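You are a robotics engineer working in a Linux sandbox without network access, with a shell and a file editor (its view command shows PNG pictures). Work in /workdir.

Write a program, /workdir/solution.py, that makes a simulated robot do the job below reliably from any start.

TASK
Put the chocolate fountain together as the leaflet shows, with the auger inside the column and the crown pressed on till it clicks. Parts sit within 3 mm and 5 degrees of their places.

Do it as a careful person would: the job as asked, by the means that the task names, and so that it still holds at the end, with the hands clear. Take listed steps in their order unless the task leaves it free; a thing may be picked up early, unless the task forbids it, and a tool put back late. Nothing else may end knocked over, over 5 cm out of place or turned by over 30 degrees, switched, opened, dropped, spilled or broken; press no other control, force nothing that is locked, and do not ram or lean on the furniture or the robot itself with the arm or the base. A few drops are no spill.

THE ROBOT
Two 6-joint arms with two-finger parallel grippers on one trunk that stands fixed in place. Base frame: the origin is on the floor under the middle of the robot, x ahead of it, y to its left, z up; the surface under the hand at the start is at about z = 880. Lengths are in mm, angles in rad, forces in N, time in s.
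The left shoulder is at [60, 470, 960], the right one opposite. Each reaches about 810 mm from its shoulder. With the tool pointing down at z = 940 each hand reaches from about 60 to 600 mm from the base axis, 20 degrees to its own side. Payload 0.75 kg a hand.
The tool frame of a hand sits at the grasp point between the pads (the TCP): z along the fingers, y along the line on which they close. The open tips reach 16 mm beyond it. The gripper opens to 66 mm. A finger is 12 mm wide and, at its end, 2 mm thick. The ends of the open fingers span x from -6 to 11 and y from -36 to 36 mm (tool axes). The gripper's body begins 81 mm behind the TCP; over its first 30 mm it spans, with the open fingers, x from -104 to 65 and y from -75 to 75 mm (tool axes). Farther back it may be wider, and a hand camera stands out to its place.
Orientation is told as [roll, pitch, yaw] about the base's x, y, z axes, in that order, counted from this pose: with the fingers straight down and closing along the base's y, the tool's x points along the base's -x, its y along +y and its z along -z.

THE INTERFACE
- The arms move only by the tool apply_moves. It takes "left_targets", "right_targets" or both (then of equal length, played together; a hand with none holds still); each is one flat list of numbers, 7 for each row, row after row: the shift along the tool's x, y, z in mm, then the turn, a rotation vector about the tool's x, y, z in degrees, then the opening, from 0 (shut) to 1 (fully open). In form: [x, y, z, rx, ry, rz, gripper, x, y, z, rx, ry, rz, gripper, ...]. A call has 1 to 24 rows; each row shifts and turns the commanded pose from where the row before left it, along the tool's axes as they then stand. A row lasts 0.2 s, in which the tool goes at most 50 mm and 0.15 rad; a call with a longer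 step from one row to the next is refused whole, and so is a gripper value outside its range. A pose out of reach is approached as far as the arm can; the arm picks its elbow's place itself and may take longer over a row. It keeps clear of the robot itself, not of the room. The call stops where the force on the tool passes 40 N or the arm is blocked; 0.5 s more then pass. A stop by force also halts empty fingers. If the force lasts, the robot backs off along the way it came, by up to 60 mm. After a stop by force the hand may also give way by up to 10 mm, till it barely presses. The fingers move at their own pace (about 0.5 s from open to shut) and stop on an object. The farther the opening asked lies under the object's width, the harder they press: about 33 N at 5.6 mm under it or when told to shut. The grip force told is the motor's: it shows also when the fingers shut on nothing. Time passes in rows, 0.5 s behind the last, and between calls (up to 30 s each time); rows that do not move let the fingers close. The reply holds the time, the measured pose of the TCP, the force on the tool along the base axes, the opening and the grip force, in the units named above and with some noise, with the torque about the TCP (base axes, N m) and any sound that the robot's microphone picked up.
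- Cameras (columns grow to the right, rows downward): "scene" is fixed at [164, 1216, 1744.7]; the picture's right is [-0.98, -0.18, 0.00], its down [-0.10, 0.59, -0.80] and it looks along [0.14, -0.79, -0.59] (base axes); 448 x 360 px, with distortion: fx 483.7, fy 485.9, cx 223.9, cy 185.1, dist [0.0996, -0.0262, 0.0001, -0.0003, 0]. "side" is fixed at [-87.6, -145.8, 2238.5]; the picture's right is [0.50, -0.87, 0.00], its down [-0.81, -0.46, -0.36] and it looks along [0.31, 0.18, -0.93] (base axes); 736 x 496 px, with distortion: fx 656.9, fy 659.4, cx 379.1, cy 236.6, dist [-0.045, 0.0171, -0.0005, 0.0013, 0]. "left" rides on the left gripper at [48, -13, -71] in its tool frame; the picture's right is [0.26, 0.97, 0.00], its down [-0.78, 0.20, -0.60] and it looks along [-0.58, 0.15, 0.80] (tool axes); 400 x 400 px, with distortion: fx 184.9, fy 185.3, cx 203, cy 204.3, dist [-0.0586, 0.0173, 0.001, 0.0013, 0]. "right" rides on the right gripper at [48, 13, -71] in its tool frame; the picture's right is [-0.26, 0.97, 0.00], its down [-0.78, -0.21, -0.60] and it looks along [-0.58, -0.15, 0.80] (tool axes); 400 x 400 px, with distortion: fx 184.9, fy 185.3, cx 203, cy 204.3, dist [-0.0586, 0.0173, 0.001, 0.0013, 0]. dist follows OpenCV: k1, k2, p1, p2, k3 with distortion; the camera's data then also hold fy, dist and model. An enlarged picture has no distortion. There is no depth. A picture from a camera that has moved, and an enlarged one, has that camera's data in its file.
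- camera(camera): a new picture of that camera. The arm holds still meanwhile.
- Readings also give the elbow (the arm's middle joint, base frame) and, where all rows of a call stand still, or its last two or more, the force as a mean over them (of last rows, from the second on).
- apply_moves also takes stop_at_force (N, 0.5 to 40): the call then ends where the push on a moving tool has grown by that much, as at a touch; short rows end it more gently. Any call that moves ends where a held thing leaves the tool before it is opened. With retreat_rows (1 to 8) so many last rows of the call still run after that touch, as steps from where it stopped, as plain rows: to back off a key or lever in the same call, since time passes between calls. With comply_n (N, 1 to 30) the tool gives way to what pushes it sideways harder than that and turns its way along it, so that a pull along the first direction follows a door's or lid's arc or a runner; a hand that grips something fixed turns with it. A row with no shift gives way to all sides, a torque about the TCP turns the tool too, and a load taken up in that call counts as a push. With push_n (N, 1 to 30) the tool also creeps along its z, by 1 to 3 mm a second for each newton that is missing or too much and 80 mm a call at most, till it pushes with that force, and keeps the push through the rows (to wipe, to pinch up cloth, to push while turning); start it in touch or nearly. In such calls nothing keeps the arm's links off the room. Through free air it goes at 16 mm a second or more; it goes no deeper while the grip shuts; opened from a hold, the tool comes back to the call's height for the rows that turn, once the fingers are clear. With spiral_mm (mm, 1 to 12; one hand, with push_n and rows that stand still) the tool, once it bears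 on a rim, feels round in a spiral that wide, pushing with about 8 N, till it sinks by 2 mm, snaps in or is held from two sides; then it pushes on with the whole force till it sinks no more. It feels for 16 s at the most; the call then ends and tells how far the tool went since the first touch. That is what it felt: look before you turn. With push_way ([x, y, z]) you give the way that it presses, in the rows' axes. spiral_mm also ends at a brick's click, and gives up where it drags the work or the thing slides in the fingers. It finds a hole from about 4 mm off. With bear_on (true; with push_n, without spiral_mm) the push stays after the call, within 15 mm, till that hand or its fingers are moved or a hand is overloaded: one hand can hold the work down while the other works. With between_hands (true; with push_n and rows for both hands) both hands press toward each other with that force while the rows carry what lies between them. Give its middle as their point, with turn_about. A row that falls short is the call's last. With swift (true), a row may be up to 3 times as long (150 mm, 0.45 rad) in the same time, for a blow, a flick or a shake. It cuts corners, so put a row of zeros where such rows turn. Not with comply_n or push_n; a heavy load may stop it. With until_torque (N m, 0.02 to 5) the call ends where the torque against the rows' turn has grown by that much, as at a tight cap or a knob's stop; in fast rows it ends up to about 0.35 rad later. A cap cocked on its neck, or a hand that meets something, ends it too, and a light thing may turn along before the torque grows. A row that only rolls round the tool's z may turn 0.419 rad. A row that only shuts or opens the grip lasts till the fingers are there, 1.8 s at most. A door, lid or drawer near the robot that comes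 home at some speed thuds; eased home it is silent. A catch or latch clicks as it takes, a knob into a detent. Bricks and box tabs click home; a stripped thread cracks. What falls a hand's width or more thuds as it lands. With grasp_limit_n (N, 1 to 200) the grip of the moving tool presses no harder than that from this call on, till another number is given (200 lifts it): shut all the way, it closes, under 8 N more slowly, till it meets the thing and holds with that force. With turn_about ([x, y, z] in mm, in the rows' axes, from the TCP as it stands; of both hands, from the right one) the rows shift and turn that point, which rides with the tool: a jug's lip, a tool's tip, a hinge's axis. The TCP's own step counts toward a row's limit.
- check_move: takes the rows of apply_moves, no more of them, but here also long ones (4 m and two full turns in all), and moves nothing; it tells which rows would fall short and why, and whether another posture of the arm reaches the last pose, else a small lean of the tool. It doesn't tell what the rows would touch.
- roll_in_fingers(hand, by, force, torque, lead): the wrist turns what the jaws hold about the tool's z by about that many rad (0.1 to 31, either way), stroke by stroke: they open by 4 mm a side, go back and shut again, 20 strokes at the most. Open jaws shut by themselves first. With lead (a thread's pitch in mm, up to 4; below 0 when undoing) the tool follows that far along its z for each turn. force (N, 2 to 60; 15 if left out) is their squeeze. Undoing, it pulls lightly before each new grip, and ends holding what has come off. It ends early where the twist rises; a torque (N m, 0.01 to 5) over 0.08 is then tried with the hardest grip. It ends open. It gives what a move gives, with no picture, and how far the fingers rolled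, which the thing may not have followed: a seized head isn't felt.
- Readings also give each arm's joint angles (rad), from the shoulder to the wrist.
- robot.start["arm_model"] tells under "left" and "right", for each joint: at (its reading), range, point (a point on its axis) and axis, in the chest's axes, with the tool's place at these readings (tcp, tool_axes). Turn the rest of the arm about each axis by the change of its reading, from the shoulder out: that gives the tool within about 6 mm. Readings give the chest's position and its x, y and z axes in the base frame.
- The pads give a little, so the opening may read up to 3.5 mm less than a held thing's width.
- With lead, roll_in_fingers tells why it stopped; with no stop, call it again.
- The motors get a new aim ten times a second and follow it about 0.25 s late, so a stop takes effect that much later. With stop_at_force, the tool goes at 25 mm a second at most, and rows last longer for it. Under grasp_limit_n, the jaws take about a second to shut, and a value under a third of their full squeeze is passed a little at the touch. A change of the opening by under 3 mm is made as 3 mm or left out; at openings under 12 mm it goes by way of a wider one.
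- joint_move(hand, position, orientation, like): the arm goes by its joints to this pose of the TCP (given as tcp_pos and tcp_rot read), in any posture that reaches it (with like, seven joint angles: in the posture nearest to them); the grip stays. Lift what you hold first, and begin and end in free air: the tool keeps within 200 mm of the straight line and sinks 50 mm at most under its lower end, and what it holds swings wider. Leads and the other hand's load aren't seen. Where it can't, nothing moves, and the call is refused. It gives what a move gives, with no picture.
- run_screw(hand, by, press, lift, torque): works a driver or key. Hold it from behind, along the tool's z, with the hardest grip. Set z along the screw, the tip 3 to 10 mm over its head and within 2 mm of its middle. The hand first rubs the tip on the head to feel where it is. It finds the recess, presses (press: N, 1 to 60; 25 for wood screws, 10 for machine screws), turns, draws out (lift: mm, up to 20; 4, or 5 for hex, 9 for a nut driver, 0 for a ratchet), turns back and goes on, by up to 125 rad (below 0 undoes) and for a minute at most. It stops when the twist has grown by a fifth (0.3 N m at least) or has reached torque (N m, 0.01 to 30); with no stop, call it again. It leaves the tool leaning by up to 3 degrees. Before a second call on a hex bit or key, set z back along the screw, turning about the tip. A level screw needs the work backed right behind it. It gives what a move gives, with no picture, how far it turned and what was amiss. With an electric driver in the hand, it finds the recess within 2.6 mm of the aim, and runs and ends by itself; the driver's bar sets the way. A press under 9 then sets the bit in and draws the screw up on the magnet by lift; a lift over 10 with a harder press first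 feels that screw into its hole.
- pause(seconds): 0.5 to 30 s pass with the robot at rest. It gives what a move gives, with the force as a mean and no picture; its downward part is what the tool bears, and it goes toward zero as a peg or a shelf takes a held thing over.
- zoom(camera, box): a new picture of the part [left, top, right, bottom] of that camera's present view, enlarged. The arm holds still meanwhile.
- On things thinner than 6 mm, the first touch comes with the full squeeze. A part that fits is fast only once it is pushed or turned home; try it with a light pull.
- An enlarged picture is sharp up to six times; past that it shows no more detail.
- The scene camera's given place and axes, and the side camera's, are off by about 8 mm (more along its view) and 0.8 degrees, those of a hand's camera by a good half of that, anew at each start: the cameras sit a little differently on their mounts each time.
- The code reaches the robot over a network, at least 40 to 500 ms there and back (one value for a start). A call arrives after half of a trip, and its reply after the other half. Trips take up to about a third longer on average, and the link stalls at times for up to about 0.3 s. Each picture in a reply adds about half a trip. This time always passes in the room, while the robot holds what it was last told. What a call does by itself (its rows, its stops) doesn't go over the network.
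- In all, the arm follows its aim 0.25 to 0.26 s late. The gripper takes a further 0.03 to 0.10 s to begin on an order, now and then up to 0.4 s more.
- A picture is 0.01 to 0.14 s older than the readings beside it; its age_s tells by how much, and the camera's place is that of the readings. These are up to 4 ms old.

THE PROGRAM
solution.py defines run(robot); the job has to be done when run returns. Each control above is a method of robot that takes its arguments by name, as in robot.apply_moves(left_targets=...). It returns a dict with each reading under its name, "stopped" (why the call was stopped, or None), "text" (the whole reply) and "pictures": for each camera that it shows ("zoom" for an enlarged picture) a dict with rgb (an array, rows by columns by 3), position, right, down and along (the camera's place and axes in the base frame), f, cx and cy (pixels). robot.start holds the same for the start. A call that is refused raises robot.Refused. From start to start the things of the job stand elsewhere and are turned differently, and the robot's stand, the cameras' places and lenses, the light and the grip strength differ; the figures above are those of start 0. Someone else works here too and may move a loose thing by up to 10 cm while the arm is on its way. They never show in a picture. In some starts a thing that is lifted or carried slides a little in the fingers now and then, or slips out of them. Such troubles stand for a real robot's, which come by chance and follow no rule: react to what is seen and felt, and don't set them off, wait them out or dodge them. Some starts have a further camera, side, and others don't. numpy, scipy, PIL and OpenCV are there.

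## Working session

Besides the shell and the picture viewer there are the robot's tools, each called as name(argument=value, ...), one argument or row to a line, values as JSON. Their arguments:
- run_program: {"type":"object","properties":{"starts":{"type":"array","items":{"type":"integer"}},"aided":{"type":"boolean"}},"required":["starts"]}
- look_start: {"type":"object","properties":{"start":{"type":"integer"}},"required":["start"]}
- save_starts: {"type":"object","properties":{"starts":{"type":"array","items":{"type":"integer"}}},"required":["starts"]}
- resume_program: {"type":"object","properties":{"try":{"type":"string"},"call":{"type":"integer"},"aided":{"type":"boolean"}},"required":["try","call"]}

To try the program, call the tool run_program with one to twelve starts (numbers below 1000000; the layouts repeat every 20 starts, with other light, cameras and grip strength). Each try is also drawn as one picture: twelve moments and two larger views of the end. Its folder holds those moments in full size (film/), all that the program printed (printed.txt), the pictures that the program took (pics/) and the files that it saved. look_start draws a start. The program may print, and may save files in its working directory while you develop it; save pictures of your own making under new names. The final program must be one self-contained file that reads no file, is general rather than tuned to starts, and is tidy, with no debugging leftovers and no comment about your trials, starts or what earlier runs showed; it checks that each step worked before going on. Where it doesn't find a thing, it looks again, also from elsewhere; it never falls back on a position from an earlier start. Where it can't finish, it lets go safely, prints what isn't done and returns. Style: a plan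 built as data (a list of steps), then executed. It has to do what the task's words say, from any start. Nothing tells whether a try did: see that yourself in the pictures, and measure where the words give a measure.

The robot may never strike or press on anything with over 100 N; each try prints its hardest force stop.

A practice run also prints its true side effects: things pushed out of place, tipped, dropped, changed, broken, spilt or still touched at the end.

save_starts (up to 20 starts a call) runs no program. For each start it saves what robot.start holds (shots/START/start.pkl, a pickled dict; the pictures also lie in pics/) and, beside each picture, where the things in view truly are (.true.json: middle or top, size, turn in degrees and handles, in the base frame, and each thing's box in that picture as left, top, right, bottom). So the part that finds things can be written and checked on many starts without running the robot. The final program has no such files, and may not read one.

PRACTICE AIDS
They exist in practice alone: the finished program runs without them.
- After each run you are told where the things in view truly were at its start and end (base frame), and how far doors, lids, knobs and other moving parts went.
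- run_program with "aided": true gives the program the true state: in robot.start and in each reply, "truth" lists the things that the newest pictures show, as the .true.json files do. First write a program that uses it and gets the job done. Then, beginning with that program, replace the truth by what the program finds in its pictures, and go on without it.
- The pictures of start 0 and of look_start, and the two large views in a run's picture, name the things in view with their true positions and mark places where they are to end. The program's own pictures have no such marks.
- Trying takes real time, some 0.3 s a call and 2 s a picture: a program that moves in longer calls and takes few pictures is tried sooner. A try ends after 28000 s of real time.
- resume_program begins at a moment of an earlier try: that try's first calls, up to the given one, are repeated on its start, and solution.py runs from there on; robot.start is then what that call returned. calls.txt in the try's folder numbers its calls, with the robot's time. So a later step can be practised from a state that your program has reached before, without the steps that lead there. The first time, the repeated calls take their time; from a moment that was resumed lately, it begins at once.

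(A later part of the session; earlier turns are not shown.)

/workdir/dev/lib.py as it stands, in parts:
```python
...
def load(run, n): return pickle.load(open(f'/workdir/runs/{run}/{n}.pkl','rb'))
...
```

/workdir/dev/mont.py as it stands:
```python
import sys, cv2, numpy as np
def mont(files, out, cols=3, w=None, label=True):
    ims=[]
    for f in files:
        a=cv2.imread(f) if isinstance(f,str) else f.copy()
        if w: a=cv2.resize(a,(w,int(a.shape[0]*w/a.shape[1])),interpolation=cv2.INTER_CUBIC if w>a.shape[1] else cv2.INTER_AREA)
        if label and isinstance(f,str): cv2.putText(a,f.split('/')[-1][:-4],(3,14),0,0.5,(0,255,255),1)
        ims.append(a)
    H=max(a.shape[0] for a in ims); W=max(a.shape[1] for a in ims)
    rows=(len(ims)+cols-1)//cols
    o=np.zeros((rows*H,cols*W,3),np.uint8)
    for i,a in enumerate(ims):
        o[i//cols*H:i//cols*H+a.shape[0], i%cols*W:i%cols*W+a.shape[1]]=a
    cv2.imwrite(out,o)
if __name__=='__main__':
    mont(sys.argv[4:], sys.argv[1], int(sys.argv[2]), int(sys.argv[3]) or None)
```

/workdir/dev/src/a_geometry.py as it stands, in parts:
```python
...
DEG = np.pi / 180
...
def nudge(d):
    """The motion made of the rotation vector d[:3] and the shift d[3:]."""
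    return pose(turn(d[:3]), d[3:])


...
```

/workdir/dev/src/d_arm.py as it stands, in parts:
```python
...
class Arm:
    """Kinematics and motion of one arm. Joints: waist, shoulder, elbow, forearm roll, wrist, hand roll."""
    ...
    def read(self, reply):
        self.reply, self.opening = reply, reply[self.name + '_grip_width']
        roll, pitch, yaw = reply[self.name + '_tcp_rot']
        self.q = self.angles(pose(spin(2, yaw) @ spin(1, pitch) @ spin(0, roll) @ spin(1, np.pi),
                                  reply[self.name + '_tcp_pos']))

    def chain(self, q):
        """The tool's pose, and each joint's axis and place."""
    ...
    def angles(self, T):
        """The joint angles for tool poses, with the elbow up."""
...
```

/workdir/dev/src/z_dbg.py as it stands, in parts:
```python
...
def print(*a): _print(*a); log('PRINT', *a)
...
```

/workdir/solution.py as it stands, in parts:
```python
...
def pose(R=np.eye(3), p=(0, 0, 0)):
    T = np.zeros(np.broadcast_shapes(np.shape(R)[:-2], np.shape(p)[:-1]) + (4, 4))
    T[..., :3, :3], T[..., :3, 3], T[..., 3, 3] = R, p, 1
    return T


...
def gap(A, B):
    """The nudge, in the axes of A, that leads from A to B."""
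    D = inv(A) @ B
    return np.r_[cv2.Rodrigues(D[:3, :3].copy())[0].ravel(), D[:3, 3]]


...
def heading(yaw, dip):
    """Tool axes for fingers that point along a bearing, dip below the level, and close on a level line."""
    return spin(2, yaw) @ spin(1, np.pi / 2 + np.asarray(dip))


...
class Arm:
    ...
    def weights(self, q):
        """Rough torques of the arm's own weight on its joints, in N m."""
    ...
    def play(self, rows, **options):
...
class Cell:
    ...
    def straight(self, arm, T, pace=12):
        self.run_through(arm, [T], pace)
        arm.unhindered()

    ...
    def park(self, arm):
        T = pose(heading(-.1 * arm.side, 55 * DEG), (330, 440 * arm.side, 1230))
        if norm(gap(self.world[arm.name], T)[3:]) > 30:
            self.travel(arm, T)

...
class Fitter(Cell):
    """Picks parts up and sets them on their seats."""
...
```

```bash
cd /workdir/runs; grep -A200 HOLD 008_start15/log.txt | cut -c1-175 | head -90; echo; grep cand 008_start*/log.txt | awk '{print ($NF=="TRUE")?"T":"F", $0}' | sed 's/008_start//; s/log.txt.*cand//' | sort -k1,1 | awk '{ for(i=1;i<=NF;i++) if ($i ~ /^0\.[0-9][0-9]$/) {print $1,$3,$i; break} }' | sort -k1,2 -k3,3r | awk '{k=$1" "$2; a[k]=a[k]" "$3; n[k]++} END {for (k in a) print k, n[k], substr(a[k],1,60)}' | sort
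```

```text
  99.3 c85  HOLD basin left Grip(height=13, width=49, dip=62) cost 11 dip 66 yaws -28 -55 None
 105.7 c86    move l 1 to [332. 324. 971.] off [-0.7 -0.7  0. ] 0.3deg lead [-5  9  9  1 -3  3] F [1.2, 0.7, 2.0] w 66.1
 105.7 c87    see#52 l basin box 295 ok 0.61 n295 d [0. 0.] [-0.5  2.1  1.1] chi 2 err [ 4.4 -0.9  0.9] lean 0.1/0
 108.3 c88    move l 1 to [344. 319. 939.] off [-1.6 -1.6 -0.2] 0.2deg lead [14 11  7 -8 -1 12] F [0.9, -0.1, 2.2] w 66.1
 109.5 c89    move l 1 to [344. 319. 939.] off [0.4 0.8 0. ] 0.4deg lead [ -1   8 -10   6   3  -3] F [-4.2, 0.7, -1.1] w 66.1
 109.5 c90    see#53 l basin box 400 ok 0.63 n226 d [0.1 0.1] [-0.  -0.2 -0. ] chi 0 err [ 4.3 -1.   0.8] lean 0.1/0
 112.2 c91    move l 1 to [356. 312. 907.] off [ 0.3  1.9 -0.9] 0.3deg lead [-14   7   8  14  -3 -15] F [0.6, 0.9, 1.8] w 66.1
 113.4 c92    move l 1 to [356. 312. 907.] off [-0.2  0.6  1. ] 0.3deg lead [-9 -5 -8 11 -4 -8] F [-0.3, -0.1, -2.9] w 66.1
 113.4 c93    see#54 l basin box 400 ok 0.67 n181 d [0.2 0.2] [-0.2  0.3 -0.2] chi 1 err [ 4.4 -0.9  1. ] lean 0.1/0
 115.2 c94    move l 1 to [356. 312. 908.] off [ 0.2  0.6 -0.5] 0.4deg lead [-4  7 10 -8 -3  3] F [1.0, 0.2, 1.9] w 66.1
 119.2 c96    move l 1 to [356. 312. 957.] off [-1.   0.5 -1.9] 0.4deg lead [ -2 -11 -13 -11   2  12] F [0.2, 1.0, -5.3] w 48.4
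 119.2 c97    see#55 l basin box 400 ok 0.65 n131 d [0.3 0. ] [-0.4 -0.5 -0. ] chi 0 err [ 4.1 -2.1  0.6] lean 0.6/0
 129.4 c99    move l 2 to [ 396.   -3. 1026.] off [-0.9 -1.5  0.4] 0.4deg lead [ -4  -1   8  -3 -13   8] F [-5.4, 8.5, -4.9] w 48.4
 132.4 c100   move r 1 to [ 310. -122. 1122.] off [-0.2  0.1 -0.9] 0.3deg lead [  8   7   8 -10  -2   5] F [-0.7, 1.0, 2.3] w 66.1
 132.4 c101   see#56 l basin box 400 ok 0.61 n132 d [ 0.1 -0. ] [ 0. -0. -0.] chi 0 err [ 4.2 -1.2  1.3] lean 0.3/0
 132.4 c102   see#57 r base box 203 ok 0.80 n68 d [ 0.1 -0.1] [-0.3 -0.4 -0.3] chi 1 err [ 5.9 -3.2 -1.4] lean 0.0/0
 132.4 c102   see#58 r basin box 203 ok 0.55 n205 d [0.2 0.1] [ 1.5 -1.8 -1. ] chi 12 err [ 4.  -2.1  0.9] lean 0.3/0
 132.4 c103   see#59 l base box 303 NO None d [0. 0.] [0. 0. 0.] chi 0 err [ 5.2 -2.4 -1.1] lean 0.0/0
 136.1 c104   move l 1 to [395.  -2. 999.] off [ 0.3 -2.9 -5.3] 0.5deg lead [  8 -26  24  -2  -6   1] F [4.9, -7.8, -0.2] w 48.4
 137.3 c105   move l 1 to [395.  -2. 999.] off [ 2.4  1.5 -0.9] 0.6deg lead [ 4 -8  5 -5  4  3] F [5.9, -8.3, -0.7] w 48.4
 138.7 c106   move l 1 to [395.  -2. 999.] off [0.6 0.8 0.4] 0.1deg lead [ -8   9 -10  -3   1   3] F [-3.6, 4.8, -3.7] w 48.4
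 138.7 c107   see#60 l basin box 400 ok 0.62 n132 d [0.1 0. ] [-0.1  0.2  0. ] chi 0 err [ 4.9 -1.6  0.8] lean 0.1/1
 138.7 c108   see#61 r base box 197 ok 0.75 n60 d [0. 0.] [ 0.  -0.1  0.1] chi 0 err [ 5.2 -2.5 -1.1] lean 0.0/0
 138.7 c108   see#62 r basin box 197 ok 0.55 n212 d [ 0.1 -0.3] [ 0.4 -1.2  0. ] chi 6 err [ 4.6 -2.5  1.2] lean 0.2/1
 138.7 c109   see#63 l base box 352 ok 0.76 n42 d [ 0.3 -0.1] [-0.2 -0.4  0.3] chi 2 err [ 5.2 -2.4 -0.7] lean 0.0/0
 141.7 c110   move l 1 to [395.  -2. 999.] off [-0.6  0.2 -2.1] 0.2deg lead [ 6 -8  2 -3  3 -2] F [4.7, -7.9, -0.9] w 48.4
 142.9 c111   move l 1 to [395.  -2. 999.] off [ 1.   1.4 -2. ] 0.6deg lead [  6   9 -18  -3   8  -9] F [-1.1, 1.8, -3.1] w 48.4
 144.2 c112   move l 1 to [395.  -2. 999.] off [0.1 0.1 0.7] 0.3deg lead [ 6  9 -9 -6  2  1] F [-3.0, 4.3, -3.9] w 48.4
 145.5 c113   move l 1 to [395.  -2. 999.] off [0.6 0.2 0.5] 0.3deg lead [ 5 10  9 -5 -1  7] F [1.8, -2.7, -0.6] w 48.4
 146.7 c114   move l 1 to [395.  -2. 999.] off [0.7 0.9 2.3] 0.6deg lead [-5 10 -5 -4 -3  4] F [-1.4, 2.7, -2.8] w 48.4
 146.7 c115   see#64 l basin box 400 ok 0.62 n132 d [-0.   0.1] [-0.1  0.2  0. ] chi 0 err [ 4.  -2.6  1.1] lean 0.5/0
 146.7 c116   see#65 r base box 197 ok 0.81 n51 d [-0.1 -0. ] [-0.   0.2  0.1] chi 1 err [ 5.1 -2.4 -0.7] lean 0.0/0
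 146.7 c116   see#66 r basin box 197 ok 0.62 n210 d [-0.2 -0.1] [ 0.3 -0.5  0.2] chi 2 err [ 4.  -2.9  1.3] lean 0.4/0
 146.7 c117   see#67 l base box 347 NO 0.80 n38 d [ 0.2 -0.1] [-0.1 -0.2  0.1] chi 1 err [ 5.  -2.4 -0.5] lean 0.0/0
 149.7 c118   move l 1 to [395.  -2. 999.] off [-0.2  0.1 -1. ] 0.1deg lead [ 7 10  4 -6  3 -6] F [2.2, -3.3, 0.5] w 48.4
 150.9 c119   move l 1 to [395.  -2. 999.] off [-0.6  1.   1.4] 0.4deg lead [ 6 10 -7 -5 -6  1] F [-4.6, 4.7, -4.5] w 48.4
 152.2 c120   move l 1 to [395.  -2. 999.] off [ 0.3 -0.1 -0.8] 0.4deg lead [ 4 11  1 -1  8  6] F [-0.2, -2.6, -0.1] w 48.4
 153.4 c121   move l 1 to [395.  -2. 999.] off [1.  1.7 0.9] 0.4deg lead [-8  9 -6  1 -5  5] F [-1.4, 2.9, -2.3] w 48.4
 154.7 c122   move l 1 to [395.  -2. 999.] off [-1.9 -1.1 -0.3] 0.4deg lead [-1  8  9 -9 -3  4] F [1.5, -1.6, 0.5] w 48.4
 154.7 c123   see#68 l basin box 400 ok 0.65 n132 d [-0.   0.1] [-0.1  0.2  0. ] chi 0 err [ 4.5 -2.3  1.3] lean 0.2/0
 154.7 c124   see#69 r base box 197 ok 0.76 n70 d [-0. -0.] [-0.   0.2 -0.1] chi 0 err [ 5.  -2.4 -0.5] lean 0.0/0
 154.7 c124   see#70 r basin box 197 ok 0.61 n208 d [ 0.  -0.2] [ 0.1 -0.4 -0.3] chi 1 err [ 4.4 -2.6  1.2] lean 0.3/0
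 154.7 c125   see#71 l base box 354 ok 0.71 n46 d [ 0.2 -0.1] [-0.1 -0.2  0.1] chi 1 err [ 5.  -2.4 -0.4] lean 0.0/0
 157.6 c126   move l 1 to [ 395.   -2. 1000.] off [-1.9  0.1 -1. ] 0.6deg lead [  5   9 -13   6   0   1] F [-4.1, 5.9, -3.9] w 48.4
 158.9 c127   move l 1 to [ 395.   -2. 1000.] off [ 0.2 -0.3  1.5] 0.2deg lead [-5  9 -7  2 -4 -3] F [-3.4, 6.5, -2.6] w 48.4
 160.2 c128   move l 1 to [ 395.   -2. 1000.] off [-0.9 -1.1  1.2] 0.4deg lead [ 7 10 11  1 -2  3] F [-0.3, -0.9, -0.7] w 48.4
 161.4 c129   move l 1 to [ 395.   -2. 1000.] off [-0.1  0.6 -1.4] 0.2deg lead [ 6  8  8  4  2 -4] F [0.8, -1.2, 0.3] w 48.4
 162.7 c130   move l 1 to [ 395.   -2. 1000.] off [ 0.4 -0.8  1.9] 0.4deg lead [ 4 -8 -6  2 -2  0] F [-2.7, 2.0, -4.5] w 48.4
 162.7 c131   see#72 l basin box 400 ok 0.61 n132 d [0.  0.1] [-0.1  0.1  0.1] chi 0 err [ 4.5 -2.3  1.6] lean 0.3/1
 162.7 c132   see#73 r base box 195 ok 0.74 n58 d [-0.1  0. ] [ 0.   0.2 -0.1] chi 1 err [ 5.  -2.4 -0.4] lean 0.0/0
 162.7 c132   see#74 r basin box 195 ok 0.62 n207 d [-0.3 -0. ] [ 0.3 -0.2  0.1] chi 1 err [ 4.7 -2.5  0.7] lean 0.5/1
 162.7 c133   see#75 l base box 355 NO 0.76 n35 d [ 0.3 -0. ] [-0.1 -0.2  0.1] chi 1 err [ 5.  -2.4 -0.3] lean 0.0/0
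 166.5 c134   move l 1 to [395.  -2. 991.] off [-0.3  0.6  0.3] 0.1deg lead [-7 10  8  7 -4 -8] F [0.9, -0.4, 0.2] w 48.4
 166.5 c134    down 18.0 [-0.32  0.63 18.33]
 168.5 c135   move l 1 to [395.  -2. 980.] off [-0.3  0.5  0.8] 0.2deg lead [ -7  11   9   7  -5 -11] F [1.2, 0.1, 0.0] w 48.4
 168.5 c135    down 7.5 [-0.35  0.56  8.27]
 170.6 c136   move l 1 to [395.  -2. 970.] off [ 0.1 -0.4  4.4] 0.4deg lead [-5 12 17  4 -9 -8] F [0.7, -1.7, 9.5] w 48.4
 170.6 c136    down -3.0 [ 0.22 -0.44  1.37]
 170.6 c137   see#76 l basin box 400 ok 0.64 n112 d [0.5 0.3] [ 0.1  0.2 -0.1] chi 1 err [ 4.5 -2.9  1.5] lean 0.5/0
 170.6 c138   see#77 r base box 189 ok 0.81 n95 d [-0.   0.1] [ 0.1  0.1 -0.1] chi 0 err [ 5.  -2.4 -0.3] lean 0.0/0
 170.6 c138   see#78 r basin box 189 ok 0.63 n209 d [-0.  0.] [-0.2 -0.4 -0.3] chi 1 err [ 4.3 -3.2  1.3] lean 0.5/0
 170.6 c139   see#79 l base box 400 ok 0.81 n83 d [ 0.2 -0. ] [-0.1 -0.3  0.4] chi 2 err [ 5.1 -2.4 -0.4] lean 0.0/0
 170.6 c139    seated? [ 0.49 -0.45  1.29] 0.5356784054154061
 173.7 c140   move l 1 to [395.  -2. 974.] off [-0.3  0.1 -0.4] 0.2deg lead [-6 11  4  5  3 -8] F [2.4, -2.4, 6.8] w 48.4
 179.1 c142   move l 1 to [ 379.   22. 1045.] off [-1.2 -0.8 -1.9] 0.4deg lead [ -6  -9 -16  13   8  -7] F [-0.5, -0.6, -1.7] w 66.1
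 179.1 c143   see#80 l basin box 287 ok 0.59 n301 d [-0.8  0. ] [-0.6 -1.1 -0.1] chi 2 err [ 5.3 -1.9  0.8] lean 0.3/0
 179.1 c144   see#81 r basin box 181 ok 0.60 n302 d [0.5 0.2] [-0.3 -0.2  0.2] chi 3 err [ 5.1 -2.   0.8] lean 0.3/0
 179.1 c144 DONE basin [ 0.02 -0.62  1.23] 0.2776090678441478
 179.1 c144 HOLD auger left Grip(height=57, width=25.5, dip=38) cost 6 dip 38 yaws -87 -45 None
 187.3 c145   move l 3 to [269. 205. 993.] off [-1.5  1.4 -0.7] 0.4deg lead [ 1 10  3  2 -5 -3] F [0.0, -0.6, 2.4] w 51.0
 187.3 c146   see#82 l auger box 219 NO 0.31 n394 d [0.  0.2] [ 0.6 -0.9 -1. ] chi 1 err [-23.8 -29.1   0.2] lean 0.0/0
 187.3 c146 TROUBLE the auger is not where it was
 187.3 c146 PRINT Traceback (most recent call last):
  File "solution.py", line 1165, in run
    try: _run(_Robot(robot))
         ~~~~^^^^^^^^^^^^^^^
  File "solution.py", line 1098, in run
    fitter.fit(seat)
    ~~~~~~~~~~^^^^^^
  File "solution.py", line 1064, in fit
    start = self.take(name, hold)
  File "solution.py", line 985, in take
    raise Trouble(f'the {name} is not where it was')
<run_path>.Trouble: the auger is not where it was

 187.3 c146 left offsets [ 1.34 -0.13 -0.4  -3.82 -1.14  3.43  0.02  0.05  0.13] sd [0.1  0.25 0.34 0.09 0.15 0.32 0.02 0.05 0.17]
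 187.3 c146 right offsets [ 0.07 -0.27  0.31 -1.09 -0.89  4.11 -0.   -0.06 -0.11] sd [0.09 0.26 0.37 0.09 0.14 0.31 0.02 0.07 0.17]
 187.3 c146 base [395.11  -2.4  879.55] lean 0.0 truth [390.0, 0.0, 936.0]
 187.3 c146 basin [395.13  -3.01 952.78] lean 0.3 truth [390.0, -1.0, 970.0]
 187.3 c146 auger [272.19 145.9  885.25] lean 0.0 truth [296.0, 175.0, 961.0]

F crown 10  0.81 0.69 0.69 0.69 0.68 0.65 0.64 0.58 0.56 0.46
F large 13  0.77 0.77 0.75 0.66 0.62 0.58 0.53 0.46 0.43 0.42 0.40 0.37
F medium 62  0.88 0.86 0.81 0.81 0.79 0.79 0.79 0.78 0.77 0.77 0.76 0.75
F small 28  0.78 0.78 0.74 0.70 0.70 0.69 0.68 0.63 0.61 0.57 0.53 0.48
T auger 2  0.59 0.47
T base 2  0.64 0.54
T basin 2  0.75 0.68
T column 2  0.58 0.47
T crown 2  0.82 0.69
T large 2  0.84 0.60
T medium 4  0.82 0.71 0.53 0.50
T small 2  0.80 0.69
```

View /workdir/runs/008_start15/film.png

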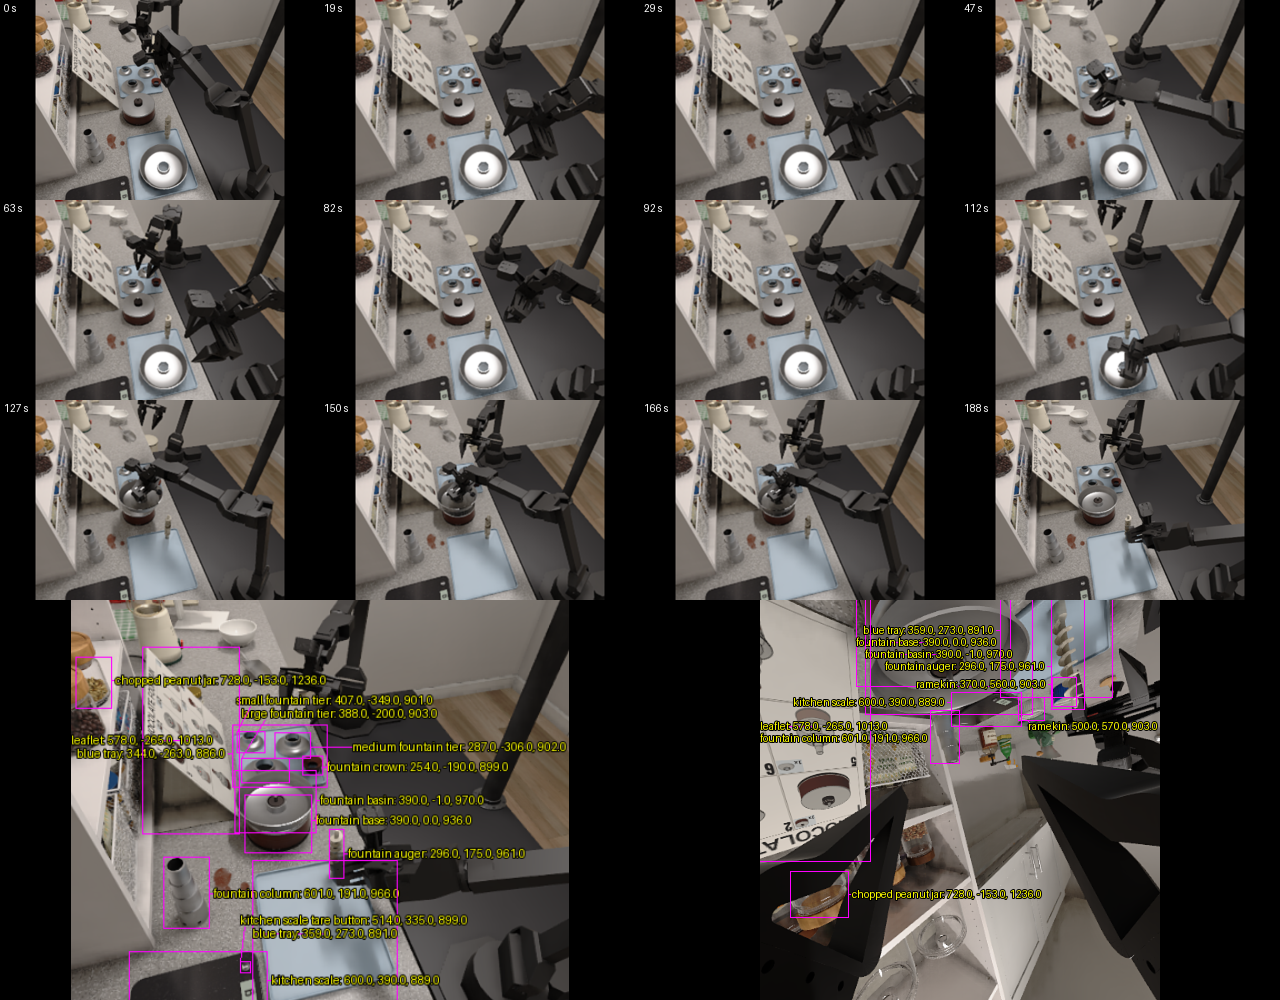

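```bash
cd /workdir/runs; grep -n "see#.*\(base\|auger\).* ok" 008_start1/log.txt | head -14 | cut -c1-150; grep -A200 HOLD 008_start1/log.txt | grep -v move | cut -c1-150 | head -42; grep "auger" 008_start15/log.txt | cut -c1-150
```

```text
11:  29.6 c23    see#6 l base box 146 ok 0.75 n199 d [-3.1  0.6] [-1.1 -6.5  3.6] chi 3 err [-6.4 -1.5 -1.1] lean 0.0/0
13:  32.2 c25    see#7 l base box 155 ok 0.73 n305 d [-0.5 -0.5] [-0.2 -1.3  2.3] chi 3 err [-8.6  3.2 -0.3] lean 0.0/0
15:  34.7 c27    see#8 l base box 142 ok 0.70 n316 d [0.3 0.1] [ 1.3  0.2 -4. ] chi 6 err [-4.8  0.3 -2.6] lean 0.0/0
17:  38.3 c29    see#9 l base box 175 ok 0.76 n211 d [ 0.1 -0.2] [-0.1  1.4  0.2] chi 3 err [-5.6  0.3 -2.3] lean 0.0/0
19:  41.6 c31    see#10 l base box 154 ok 0.68 n320 d [-0.3 -0.1] [ 1.3 -0.4  1.2] chi 1 err [-4.7  1.9 -1.7] lean 0.0/0
22:  50.0 c34    see#11 r base box 158 ok 0.72 n291 d [-0.7  0.9] [  9.1 -10.1  -4.8] chi 1 err [-2.2  4.1 -1.6] lean 0.0/0
24:  52.6 c36    see#12 r base box 148 ok 0.70 n311 d [-0.1  0.2] [-0.7  1.1 -0.2] chi 1 err [-1.2  5.  -1.7] lean 0.0/0
26:  55.5 c38    see#13 r base box 187 ok 0.72 n238 d [-0.  -0.1] [ 1.2 -0.7  0.7] chi 3 err [-0.4  5.7 -1.9] lean 0.0/0
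28:  57.9 c40    see#14 r base box 168 ok 0.70 n287 d [ 0.1 -0.1] [-0.5  0.8  0.4] chi 1 err [ 0.4  6.5 -2.4] lean 0.0/0
34:  65.1 c45    see#16 l auger box 104 ok 0.75 n288 d [-0.1 -0.1] [-0.9  1.3  2.7] chi 7 err [-11.4   4.9  -1.9] lean 0.0/0
266: 185.2 c207   see#125 l base box 366 ok 0.73 n40 d [ 0.4 -0. ] [ 0.1 -0.6  0.5] chi 4 err [ 0.   6.3 -0.1] lean 0.0/0
275: 190.0 c213   see#130 l base box 392 ok 0.76 n43 d [ 0.1 -0.1] [-0.1 -0.2  0.1] chi 0 err [ 0.   6.3 -0.1] lean 0.0/0
 134.3 c167 HOLD basin left Grip(height=13, width=49, dip=62) cost 11 dip 66 yaws -12 -48 None
 138.7 c169   see#106 l basin box 316 ok 0.59 n309 d [ 0.  -0.1] [-1.9  0.1  0. ] chi 0 err [-6.5  6.2 -1.1] lean 0.2/0
 142.0 c172   see#107 l basin box 400 ok 0.54 n227 d [0.1 0. ] [-0.5 -0.1  0.4] chi 2 err [-6.3  6.  -0.5] lean 0.2/0
 146.3 c176   see#108 l basin box 400 ok 0.63 n176 d [0.3 0.2] [-0.2  0.2  0.5] chi 3 err [-5.8  6.   0.2] lean 0.1/0
 150.4 c179   see#109 l basin box 400 ok 0.64 n130 d [0.2 0.3] [-0.6  1.2  0.3] chi 1 err [-6.6  5.5  0.6] lean 0.7/0
 167.2 c183   see#110 l basin box 400 ok 0.54 n132 d [0.2 0.1] [-0.1 -0.   0.1] chi 0 err [-2.4  6.9  2. ] lean 0.1/1
 167.2 c184   see#111 r base box 227 NO 0.77 n32 d [ 0.1 -0. ] [ 0.3 -0.8 -0.2] chi 1 err [ 0.2  5.8 -0.9] lean 0.0/0
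 167.2 c184   see#112 r basin box 227 ok 0.60 n212 d [-0.2  0. ] [ 3.3 -1.5 -1.3] chi 16 err [-1.8  6.   2.6] lean 0.2/1
 167.2 c185   see#113 l base box 307 NO None d [0. 0.] [0. 0. 0.] chi 0 err [-0.1  6.2  0.1] lean 0.0/0
 172.2 c189   see#114 l basin box 400 ok 0.58 n131 d [-1.  -0.2] [ 0.1 -0.1 -0.1] chi 2 err [-1.9  5.8  2.6] lean 1.1/1
 172.2 c190   see#115 r base box 223 NO 0.57 n23 d [-0.1 -0. ] [-0.4  0.5  0.1] chi 1 err [-0.1  6.2  0.1] lean 0.0/0
 172.2 c190   see#116 r basin box 223 ok 0.65 n206 d [0.8 0.1] [ 0.1 -0.4  0. ] chi 4 err [-2.1  5.4  2.4] lean 0.6/1
 172.2 c191   see#117 l base box 369 NO 0.64 n38 d [ 0.3 -0.1] [-0.  -0.6  0.3] chi 3 err [-0.2  6.2  0. ] lean 0.0/0
 178.7 c197   see#118 l basin box 400 ok 0.57 n130 d [0.5 0.1] [-0.2  0.3  0.1] chi 1 err [-2.1  6.5  2.8] lean 0.1/0
 178.7 c198   see#119 r base box 227 NO 0.63 n24 d [-0.2 -0.1] [-0.3  0.5  0.1] chi 2 err [-0.2  6.2  0. ] lean 0.0/0
 178.7 c198   see#120 r basin box 227 ok 0.65 n205 d [-0.2  0. ] [ 0.2 -0.1 -0.1] chi 1 err [-2.   6.5  2.8] lean 0.0/0
 178.7 c199   see#121 l base box 361 NO 0.72 n34 d [ 0.3 -0.1] [-0.  -0.5  0.3] chi 2 err [-0.2  6.2  0.1] lean 0.0/0
 185.2 c205   see#122 l basin box 400 ok 0.59 n129 d [ 0.2 -0.1] [-0.1  0.1  0.1] chi 0 err [-1.1  6.1  3. ] lean 0.2/1
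 185.2 c206   see#123 r base box 228 NO 0.65 n28 d [-0.3 -0.1] [-0.3  0.6  0.3] chi 3 err [-0.2  6.2  0.1] lean 0.0/0
 185.2 c206   see#124 r basin box 228 ok 0.64 n199 d [-0.2  0. ] [-0.  -0.1 -0.2] chi 1 err [-1.1  6.1  3. ] lean 0.1/1
 185.2 c207   see#125 l base box 366 ok 0.73 n40 d [ 0.4 -0. ] [ 0.1 -0.6  0.5] chi 4 err [ 0.   6.3 -0.1] lean 0.0/0
 187.9 c208    down 18.0 [ 0.48 -0.71 21.51]
 190.0 c209    down 7.5 [ 0.89 -1.59 19.07]
 190.0 c210   see#126 l basin box 400 NO 0.36 n125 d [-0.3  1.3] [0.1 0.4 0.3] chi 4 err [-1.7  7.   1.9] lean 1.4/5
 190.0 c211   see#127 l basin box 400 ok 0.50 n106 d [0.8 8.8] [-4.9  1.   1.6] chi 5 err [-2.9  9.9  3.2] lean 7.5/5
 190.0 c212   see#128 r base box 230 NO 0.58 n34 d [-0.3 -0. ] [-0.2  0.6  0.4] chi 4 err [ 0.   6.3 -0.1] lean 0.0/0
 190.0 c212   see#129 r basin box 230 NO 0.31 n177 d [-0. -1.] [ 1.6 -0.2  0.2] chi 13 err [-2.9  9.9  3.2] lean 7.5/6
 190.0 c213   see#130 l base box 392 ok 0.76 n43 d [ 0.1 -0.1] [-0.1 -0.2  0.1] chi 0 err [ 0.   6.3 -0.1] lean 0.0/0
 190.0 c213    seated? [-2.58  2.36 20.36] 7.43368830819037
 190.0 c213 TROUBLE the basin hangs up
 190.0 c213 PRINT Traceback (most recent call last):
  File "solution.py", line 1165, in run
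    try: _run(_Robot(robot))
         ~~~~^^^^^^^^^^^^^^^
  File "solution.py", line 1098, in run
    fitter.fit(seat)
    ~~~~~~~~~~^^^^^^
  File "solution.py", line 1074, in fit
    self.insert(seat, hold)
    ~~~~~~~~~~~^^^^^^^^^^^^
  File "solution.py", line 1050, in insert
    raise Trouble(f'the {name} hangs up')
  73.7 c44     cand auger 0.47 [307. 166.] TRUE
  73.7 c45    see#16 l auger box 91 ok 0.77 n288 d [ 0.2 -0.1] [6.9 3.5 2.7] chi 10 err [-22.2 -29.9  -1.5] lean 0.0/0
 179.1 c144 HOLD auger left Grip(height=57, width=25.5, dip=38) cost 6 dip 38 yaws -87 -45 None
 187.3 c146   see#82 l auger box 219 NO 0.31 n394 d [0.  0.2] [ 0.6 -0.9 -1. ] chi 1 err [-23.8 -29.1   0.2] lean 0.0/0
 187.3 c146 TROUBLE the auger is not where it was
<run_path>.Trouble: the auger is not where it was
 187.3 c146 auger [272.19 145.9  885.25] lean 0.0 truth [296.0, 175.0, 961.0]
```

```bash
cd /workdir/dev; cat > t7.py <<'EOF'
from lib import *
run=sys.argv[1]; hand=sys.argv[2]; a,b=int(sys.argv[3]),int(sys.argv[4])
st=pickle.load(open(f'/workdir/shots/{int(run.split("start")[1])%20}/start.pkl','rb'))
arm=Arm(types.SimpleNamespace(start=st),hand); C=arm.chain(arm.q)[0]; qc=arm.q; qa=arm.q
for i,(h,rows,r) in enumerate(load(run,'dbg')['moves']):
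    if h!=hand: continue
    for row in rows: C=C@nudge(np.r_[row[3:6]*DEG,row[:3]])
    arm.read(r); qc2=arm.angles(C)
    if a<=r['clock']<=b: print('%6.1f n%-2d'%(r['clock'],len(rows)),' | '.join('%5.1f %5.1f %5.1f'%(1e3*(qc2[j]-qc[j]),1e3*(arm.q[j]-qa[j]),1e3*(qc2[j]-arm.q[j])) for j in range(6)))
    qc,qa=qc2,arm.q
EOF
python t7.py 008_start15 left 130 175; echo;  python t7.py 008_start1 left 165 190
```

```text
 136.1 n5   15.1   2.9   6.7 | -26.6  -0.4 -26.9 | 128.2 110.7   9.5 |  -3.6  -5.5   5.8 | -113.6 -111.1 -10.1 |   5.0   9.4   2.7
 137.3 n2    1.5   3.2   5.0 | -16.8 -18.0 -25.7 |  12.6  18.0   4.1 |  10.1  13.2   2.7 |  -3.2 -10.1  -3.2 | -10.2 -11.6   4.1
 138.7 n2  -12.0   0.5  -7.4 |  17.0   0.3  -9.0 | -19.7  -5.6 -10.1 | -10.5 -12.4   4.5 |   6.7   8.3  -4.9 |  10.0  10.0   4.1
 141.7 n2   13.0  -0.2   5.7 | -17.3  -1.0 -25.3 |  22.6   8.4   4.1 |  -5.1  -5.6   5.0 |  -5.9  -5.8  -5.0 |  -0.0   4.7  -0.6
 142.9 n2    0.0   0.1   5.6 |  16.9   0.2  -8.5 | -19.8  -0.6 -15.1 |  10.0  10.4   4.6 |   6.0   0.8   0.2 |  -7.8  -0.7  -7.7
 144.2 n2   -0.0  -0.3   5.8 |   0.8   0.1  -7.9 |  -7.7  -8.7 -14.1 | -10.0  -7.3   1.9 |   5.4   6.7  -1.2 |  -3.8  -9.6  -2.0
 145.5 n2    0.1   1.1   4.8 |   0.7  -0.4  -6.8 |  20.0   1.8   4.1 |  -0.8  -1.2   2.3 |  -6.0  -3.6  -3.6 |   9.9   3.2   4.7
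 146.7 n2  -12.0  -2.1  -5.2 |   1.1  -0.7  -5.0 | -19.9  -5.4 -10.5 |   9.9   9.6   2.6 |   6.0   8.2  -5.9 |   2.5   3.6   3.7
 149.7 n2   11.4  -0.9   7.1 |   0.8   0.4  -4.6 |  23.1  10.6   2.1 |  -7.0  -3.9  -0.5 |  -6.3 -11.0  -1.2 | -10.7  -1.6  -5.3
 150.9 n2    0.5   0.7   6.9 |   1.2  -0.6  -2.8 | -20.1  -8.5  -9.6 |  -1.3  -1.1  -0.7 |   6.0  14.4  -9.5 |  -1.0  -7.3   1.0
 152.2 n2    0.1   1.4   5.6 |   1.9  -0.8  -0.1 |  19.8  11.3  -1.0 |  -0.2  -4.3   3.4 |  -8.8 -19.9   1.5 |   9.9   5.0   6.0
 153.4 n2  -12.0   0.3  -6.7 |   2.8   2.5   0.2 | -20.0 -12.6  -8.5 |   9.7   8.4   4.8 |  11.0  19.3  -6.8 |   1.4   1.2   6.2
 154.7 n2   -1.8  -6.8  -1.6 |   0.3   0.5   0.0 |  19.9   4.3   7.1 | -10.0  -0.2  -5.1 |  -8.4  -7.9  -7.3 |  -0.0   0.8   5.4
 157.6 n2   12.1   6.1   4.3 |   0.1  -0.7   0.8 | -22.8   1.5 -17.2 |  -5.1 -16.3   6.1 |   8.7   3.5  -2.2 |   0.9   3.6   2.7
 158.9 n2  -11.9  -2.1  -5.5 |   0.7  -0.2   1.7 |  -3.2  -6.1 -14.2 |  11.2  14.8   2.5 |  -6.2  -2.0  -6.3 |  -9.9  -6.5  -0.8
 160.2 n2   11.9   0.5   5.9 |   1.0  -0.1   2.7 |  19.9   1.6   4.1 |  -9.8  -9.0   1.8 |  -0.9  -2.0  -5.2 |   9.9   4.2   4.8
 161.4 n2    0.5   0.8   5.7 |   1.0   2.0   1.7 |   1.2   3.3   1.9 |  10.0   6.4   5.4 |   6.0   2.0  -1.2 | -10.0  -3.0  -2.2
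 162.7 n2   -0.0   1.6   4.1 | -16.9  -1.3 -13.9 | -20.2  -6.3 -11.9 | -10.1  -7.4   2.7 |  -5.9  -1.8  -5.3 |  10.0   5.6   2.2
 166.5 n6  -12.2  -2.4  -5.7 |  17.5   0.7   2.9 |  51.3  32.6   6.7 |  10.8   8.3   5.2 | -30.7 -26.0 -10.1 |  -8.3  -2.8  -3.2
 168.5 n6   -0.2   0.1  -5.9 |   3.8   3.6   3.1 |  28.9  27.8   7.8 |  -0.3  -0.8   5.6 | -32.8 -31.6 -11.3 |   0.1   2.4  -5.5
 170.6 n6   -0.1  -1.5  -4.5 |   5.0   3.3   4.9 |  27.0  19.4  15.4 |   0.1   4.0   1.7 | -32.1 -28.5 -14.8 |   0.2  -2.1  -3.2
 173.7 n2    0.0   0.1  -4.6 |  -3.8  -2.3   3.3 |  -6.9   4.6   3.8 |  -0.0  -0.7   2.4 |   5.8  -5.5  -3.5 |   3.4   2.0  -1.8

 170.0 n5   13.4   2.3   1.3 |   8.3   4.5   8.9 | 104.5  89.8  -3.6 |   7.8   9.4   5.8 | -95.2 -98.1  -2.0 |  -7.2   1.4  -7.1
 171.1 n2  -11.8  -3.5  -7.1 |   3.2   3.4   8.7 | -20.4  -1.3 -22.8 | -10.4  -4.8   0.2 |   5.9   1.5   2.4 |  -1.7  -3.8  -5.0
 172.2 n2   11.9   0.3   4.6 |  -0.0   3.0   5.7 |  -3.8  -9.1 -17.5 |  -1.4  -2.5   1.3 |  -6.0  -0.8  -2.8 |   9.8   1.9   2.9
 174.4 n2  -14.0  -0.7  -8.8 | -14.8   0.2  -9.3 |  16.2   4.7  -6.0 |  22.1  14.6   8.8 |  12.1   4.2   5.1 | -19.6  -6.4 -10.3
 175.5 n2   -1.0  -2.9  -6.9 |  -1.9  -1.4  -9.8 | -20.3  -6.3 -20.0 |  -9.9  -0.9  -0.1 |   1.0  10.4  -4.2 |  -0.3  -6.1  -4.5
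 176.5 n2   11.9   3.5   1.5 |  -0.8   0.1 -10.7 |  20.1   5.9  -5.8 |  -1.9 -10.6   8.6 |  -9.4 -13.9   0.2 |   9.8   9.6  -4.3
 177.6 n2  -12.0  -0.9  -9.6 |  -0.6   0.6 -11.9 | -20.2  -2.7 -23.3 |   9.8  10.2   8.1 |   6.1   7.0  -0.7 |  -9.8  -6.7  -7.5
 178.7 n2   -0.7  -2.3  -8.0 |  -1.3  -1.4 -11.8 |  -0.0  -4.8 -18.6 |  -9.9  -6.9   5.1 |  -6.1  -0.1  -6.7 |   9.9  -0.3   2.8
 180.9 n2   14.5   4.4   2.0 |  -1.3   0.1 -13.2 |  23.0   8.9  -4.5 |  -6.5  -4.1   2.7 |  -5.6 -11.6  -0.6 |   6.2   8.8   0.2
 181.9 n2  -12.0  -3.9  -6.1 |  -1.2  -0.1 -14.3 | -20.1  -7.4 -17.1 |   9.9  10.9   1.7 |   6.1  10.4  -5.0 |  -9.8  -9.9   0.2
 183.0 n2   12.0   2.9   2.9 |  -1.2  -1.0 -14.6 |  20.0   8.9  -6.1 |  -9.8 -11.7   3.5 |  -6.0 -12.8   1.8 |   9.8   9.7   0.3
 184.1 n2    0.4   0.6   2.8 |   0.1   0.4 -14.9 | -20.1  -8.8 -17.4 |  10.0   7.3   6.2 |   7.7  12.6  -3.0 |  -9.9  -2.0  -7.6
 185.2 n2    0.1   0.2   2.7 |  -0.5  -1.3 -14.1 |  20.1   8.8  -6.2 | -10.0  -7.0   3.2 |  -6.0  -9.5   0.5 |   9.9   3.2  -0.9
 187.9 n5  -13.0  -4.6  -5.7 |  24.6   6.3   4.3 |  19.0   8.4   4.5 |  10.0   9.9   3.3 | -26.8 -16.8  -9.5 | -12.4  -7.9  -5.4
 190.0 n7   12.1   1.9   4.5 |   8.4  -6.2  18.9 |  24.3  22.7   6.2 | -10.0  -7.4   0.7 | -32.7 -35.4  -6.8 |  10.1   6.5  -1.8
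```

```bash
cd /workdir/dev; cat > x_play.py <<'EOF'
def _run(robot):
    c = Fitter(robot); arm = c.left; c.park(c.right); c.park(arm)
    rng = np.random.default_rng(3); out = []
    T = pose(heading(-.8, 36 * DEG), (420, 90, 1140)); c.straight(arm, T, 30)
    q0 = arm.q.copy(); C = arm.chain(arm.q + arm.lead - arm.GIVE * arm.weights(arm.q))[0]; qc = arm.angles(C); centre = qc - arm.lead
    F = np.array([6., 13, 11, 5, 4, 5]) / 1000
    def go(path):
        nonlocal C, qc
        rows = []
        for q in path:
            T = arm.chain(q)[0]; d = gap(C, T); C = T; rows.append([*d[3:], *d[:3] / DEG])
        qc = path[-1]; arm.play(rows + [np.zeros(6)])
    for mode in ('r1', 'r3', 'r6', 'd6', 'd12'):
        s = np.ones(6); n = int(mode[1:])
        for k in range(16):
            s = s * rng.choice([1, -1], 6, p=[.25, .75]); before = qc.copy(); qa = arm.q.copy()
            if mode[0] == 'r':
                goal = centre + s * (F + rng.uniform(0, .005, 6))
                u = np.arange(1, n + 1) / n; u = 1 - (1 - u) ** 2
                go(qc + u[:, None] * (goal - qc))
            else:
                goal = centre + s * rng.uniform(0, .005, 6)
                go(np.array([goal + 1.5 * F * (1 - i / n) * (-1) ** i for i in range(n + 1)]))
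            out.append((mode, before, qc.copy(), qa, arm.q.copy()))
    _pickle.dump(out, open('play.pkl', 'wb'))
EOF
cat src/[a-h]_*.py src/z_dbg.py x_play.py > ../solution.py
```

```text
(no output)
```

run_program(
  starts=[1,15,6],
)

```text
start 1: the program ran to its end; ended at 179 s after 83 calls; force stops 0; side effects: none; picture: runs/009_start1/film.png
truly, at the start (base frame, mm): fountain base middle [390.0, 100.0, 936.0], turned -90.0 degrees; fountain basin middle [355.0, 400.0, 903.0], turned -90.0 degrees; fountain auger middle [303.0, 260.0, 961.0], turned -90.0 degrees; fountain column middle [435.0, 263.0, 971.0], turned -90.0 degrees; large fountain tier middle [377.0, -103.0, 903.0], turned -88.0 degrees; medium fountain tier middle [282.0, -215.0, 902.0], turned -88.0 degrees; small fountain tier middle [405.0, -250.0, 901.0], turned -88.0 degrees; fountain crown middle [260.0, -85.0, 899.0], turned -88.0 degrees; blue tray middle [337.0, -168.0, 886.0], turned -88.0 degrees; blue tray middle [363.0, 360.0, 891.0], turned -90.0 degrees; leaflet middle [578.0, -165.0, 1013.0], turned -90.0 degrees
truly, at the end (base frame, mm): fountain base middle [390.0, 100.0, 936.0], turned -90.0 degrees; fountain basin middle [355.0, 400.0, 903.0], turned -90.0 degrees; fountain auger middle [303.0, 260.0, 961.0], turned -90.0 degrees; fountain column middle [435.0, 263.0, 971.0], turned -90.0 degrees; large fountain tier middle [377.0, -103.0, 903.0], turned -88.0 degrees; medium fountain tier middle [282.0, -215.0, 902.0], turned -88.0 degrees; small fountain tier middle [405.0, -250.0, 901.0], turned -88.0 degrees; fountain crown middle [260.0, -85.0, 899.0], turned -88.0 degrees; chocolate chip jar middle [727.0, 79.0, 1236.0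], turned -90.0 degrees; jar lid middle [748.0, 38.0, 1044.0], turned -90.0 degrees; wooden jar lid middle [727.0, 79.0, 1288.0], turned -90.0 degrees; leaflet middle [578.0, -165.0, 1013.0], turned -90.0 degrees; cracker bag middle [727.0, 152.0, 994.0], turned -90.0 degrees; chopped peanut jar middle [727.0, -53.0, 1236.0], turned -90.0 degrees; jar lid middle [550.0, -430.0, 972.0], turned -80.0 degrees; jar lid middle [749.0, -43.0, 1045.0], turned -87.0 degrees
truly, parts that move: kitchen scale tare button slides from 0 (shut) to 2 (open) mm: -0 at the start, -0 to -0 on the way, -0 at the end
cpu 0 calls 83 pics 0 clock 179

start 15: the program ran to its end; ended at 193 s after 83 calls; force stops 0; side effects: none; picture: runs/009_start15/film.png
truly, at the start (base frame, mm): fountain base middle [390.0, 0.0, 936.0], turned -90.0 degrees; fountain basin middle [352.0, 313.0, 903.0], turned -92.0 degrees; fountain auger middle [296.0, 175.0, 961.0], turned -92.0 degrees; fountain column middle [601.0, 191.0, 966.0], turned 172.0 degrees; large fountain tier middle [388.0, -200.0, 903.0], turned -92.0 degrees; medium fountain tier middle [287.0, -306.0, 902.0], turned -92.0 degrees; small fountain tier middle [407.0, -349.0, 901.0], turned -92.0 degrees; fountain crown middle [254.0, -190.0, 899.0], turned -75.0 degrees; blue tray middle [344.0, -263.0, 886.0], turned -92.0 degrees; leaflet middle [578.0, -265.0, 1013.0], turned -90.0 degrees; blue tray middle [359.0, 273.0, 891.0], turned -92.0 degrees; kitchen scale tare button middle [514.0, 335.0, 899.0], slid to -0.0 (shut 0.0, open 2.0); chopped peanut jar middle [728.0, -153.0, 1236.0], turned -90.0 degrees; jar lid middle [749.0, -143.0, 1045.0], turned -87.0 degrees; wafer pack middle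 [723.0, -241.0, 975.0], turned -93.0 degrees; wooden jar lid middle [728.0, -153.0, 1286.0], turned -90.0 degrees
truly, at the end (base frame, mm): fountain base middle [390.0, 0.0, 936.0], turned -90.0 degrees; fountain basin middle [352.0, 313.0, 903.0], turned -92.0 degrees; fountain auger middle [296.0, 175.0, 961.0], turned -92.0 degrees; fountain column middle [601.0, 191.0, 966.0], turned 172.0 degrees; large fountain tier middle [388.0, -200.0, 903.0], turned -92.0 degrees; medium fountain tier middle [287.0, -306.0, 902.0], turned -92.0 degrees; small fountain tier middle [407.0, -349.0, 901.0], turned -92.0 degrees; fountain crown middle [254.0, -190.0, 899.0], turned -75.0 degrees; blue tray middle [359.0, 273.0, 891.0], turned -92.0 degrees; chocolate chip jar middle [727.0, -20.0, 1236.0], turned -90.0 degrees; cracker bag middle [727.0, 52.0, 994.0], turned -90.0 degrees; jar lid middle [550.0, -530.0, 972.0], turned -80.0 degrees; kitchen scale tare button middle [514.0, 335.0, 899.0], slid to -0.0 (shut 0.0, open 2.0); wooden jar lid middle [727.0, -20.0, 1288.0], turned -90.0 degrees; cracker bag middle [753.0, 131.0, 989.0], turned -85.0 degrees; jar lid middle [748.0, -62.0, 1044.0], turned -90.0 degrees
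truly, parts that move: kitchen scale tare button slides from 0 (shut) to 2 (open) mm: -0 at the start, -0 to -0 on the way, -0 at the end
cpu 0 calls 83 pics 0 clock 193

start 6: the program ran to its end; ended at 170 s after 83 calls; force stops 0; side effects: none; picture: runs/009_start6/film.png
truly, at the start (base frame, mm): fountain base middle [490.0, 0.0, 936.0], turned -90.0 degrees; fountain basin middle [444.0, 320.0, 903.0], turned -87.0 degrees; fountain auger middle [399.0, 178.0, 961.0], turned -87.0 degrees; fountain column middle [641.0, 12.0, 966.0], turned 26.0 degrees; large fountain tier middle [477.0, -191.0, 903.0], turned -91.0 degrees; medium fountain tier middle [377.0, -299.0, 902.0], turned -91.0 degrees; small fountain tier middle [499.0, -340.0, 901.0], turned -91.0 degrees; fountain crown middle [360.0, -169.0, 899.0], turned -91.0 degrees; blue tray middle [434.0, -255.0, 886.0], turned -91.0 degrees; blue tray middle [454.0, 281.0, 891.0], turned -87.0 degrees; leaflet middle [678.0, -265.0, 1013.0], turned -90.0 degrees
truly, at the end (base frame, mm): fountain base middle [490.0, 0.0, 936.0], turned -90.0 degrees; fountain basin middle [444.0, 320.0, 903.0], turned -87.0 degrees; fountain auger middle [399.0, 178.0, 961.0], turned -87.0 degrees; fountain column middle [641.0, 12.0, 966.0], turned 26.0 degrees; large fountain tier middle [477.0, -191.0, 903.0], turned -91.0 degrees; medium fountain tier middle [377.0, -299.0, 902.0], turned -91.0 degrees; small fountain tier middle [499.0, -340.0, 901.0], turned -91.0 degrees; fountain crown middle [360.0, -169.0, 899.0], turned -91.0 degrees; blue tray middle [454.0, 281.0, 891.0], turned -87.0 degrees; kitchen scale tare button middle [614.0, 335.0, 899.0], slid to -0.0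 (shut 0.0, open 2.0); blue tray middle [434.0, -255.0, 886.0], turned -91.0 degrees; jar lid middle [650.0, -530.0, 972.0], turned -80.0 degrees; chocolate chip jar middle [827.0, -20.0, 1236.0], turned -90.0 degrees; cracker bag middle [827.0, 52.0, 994.0], turned -90.0 degrees; wooden jar lid middle [827.0, -20.0, 1288.0], turned -90.0 degrees
truly, parts that move: kitchen scale tare button slides from 0 (shut) to 2 (open) mm: -0 at the start, -0 to -0 on the way, -0 at the end
cpu 0 calls 83 pics 0 clock 170
```

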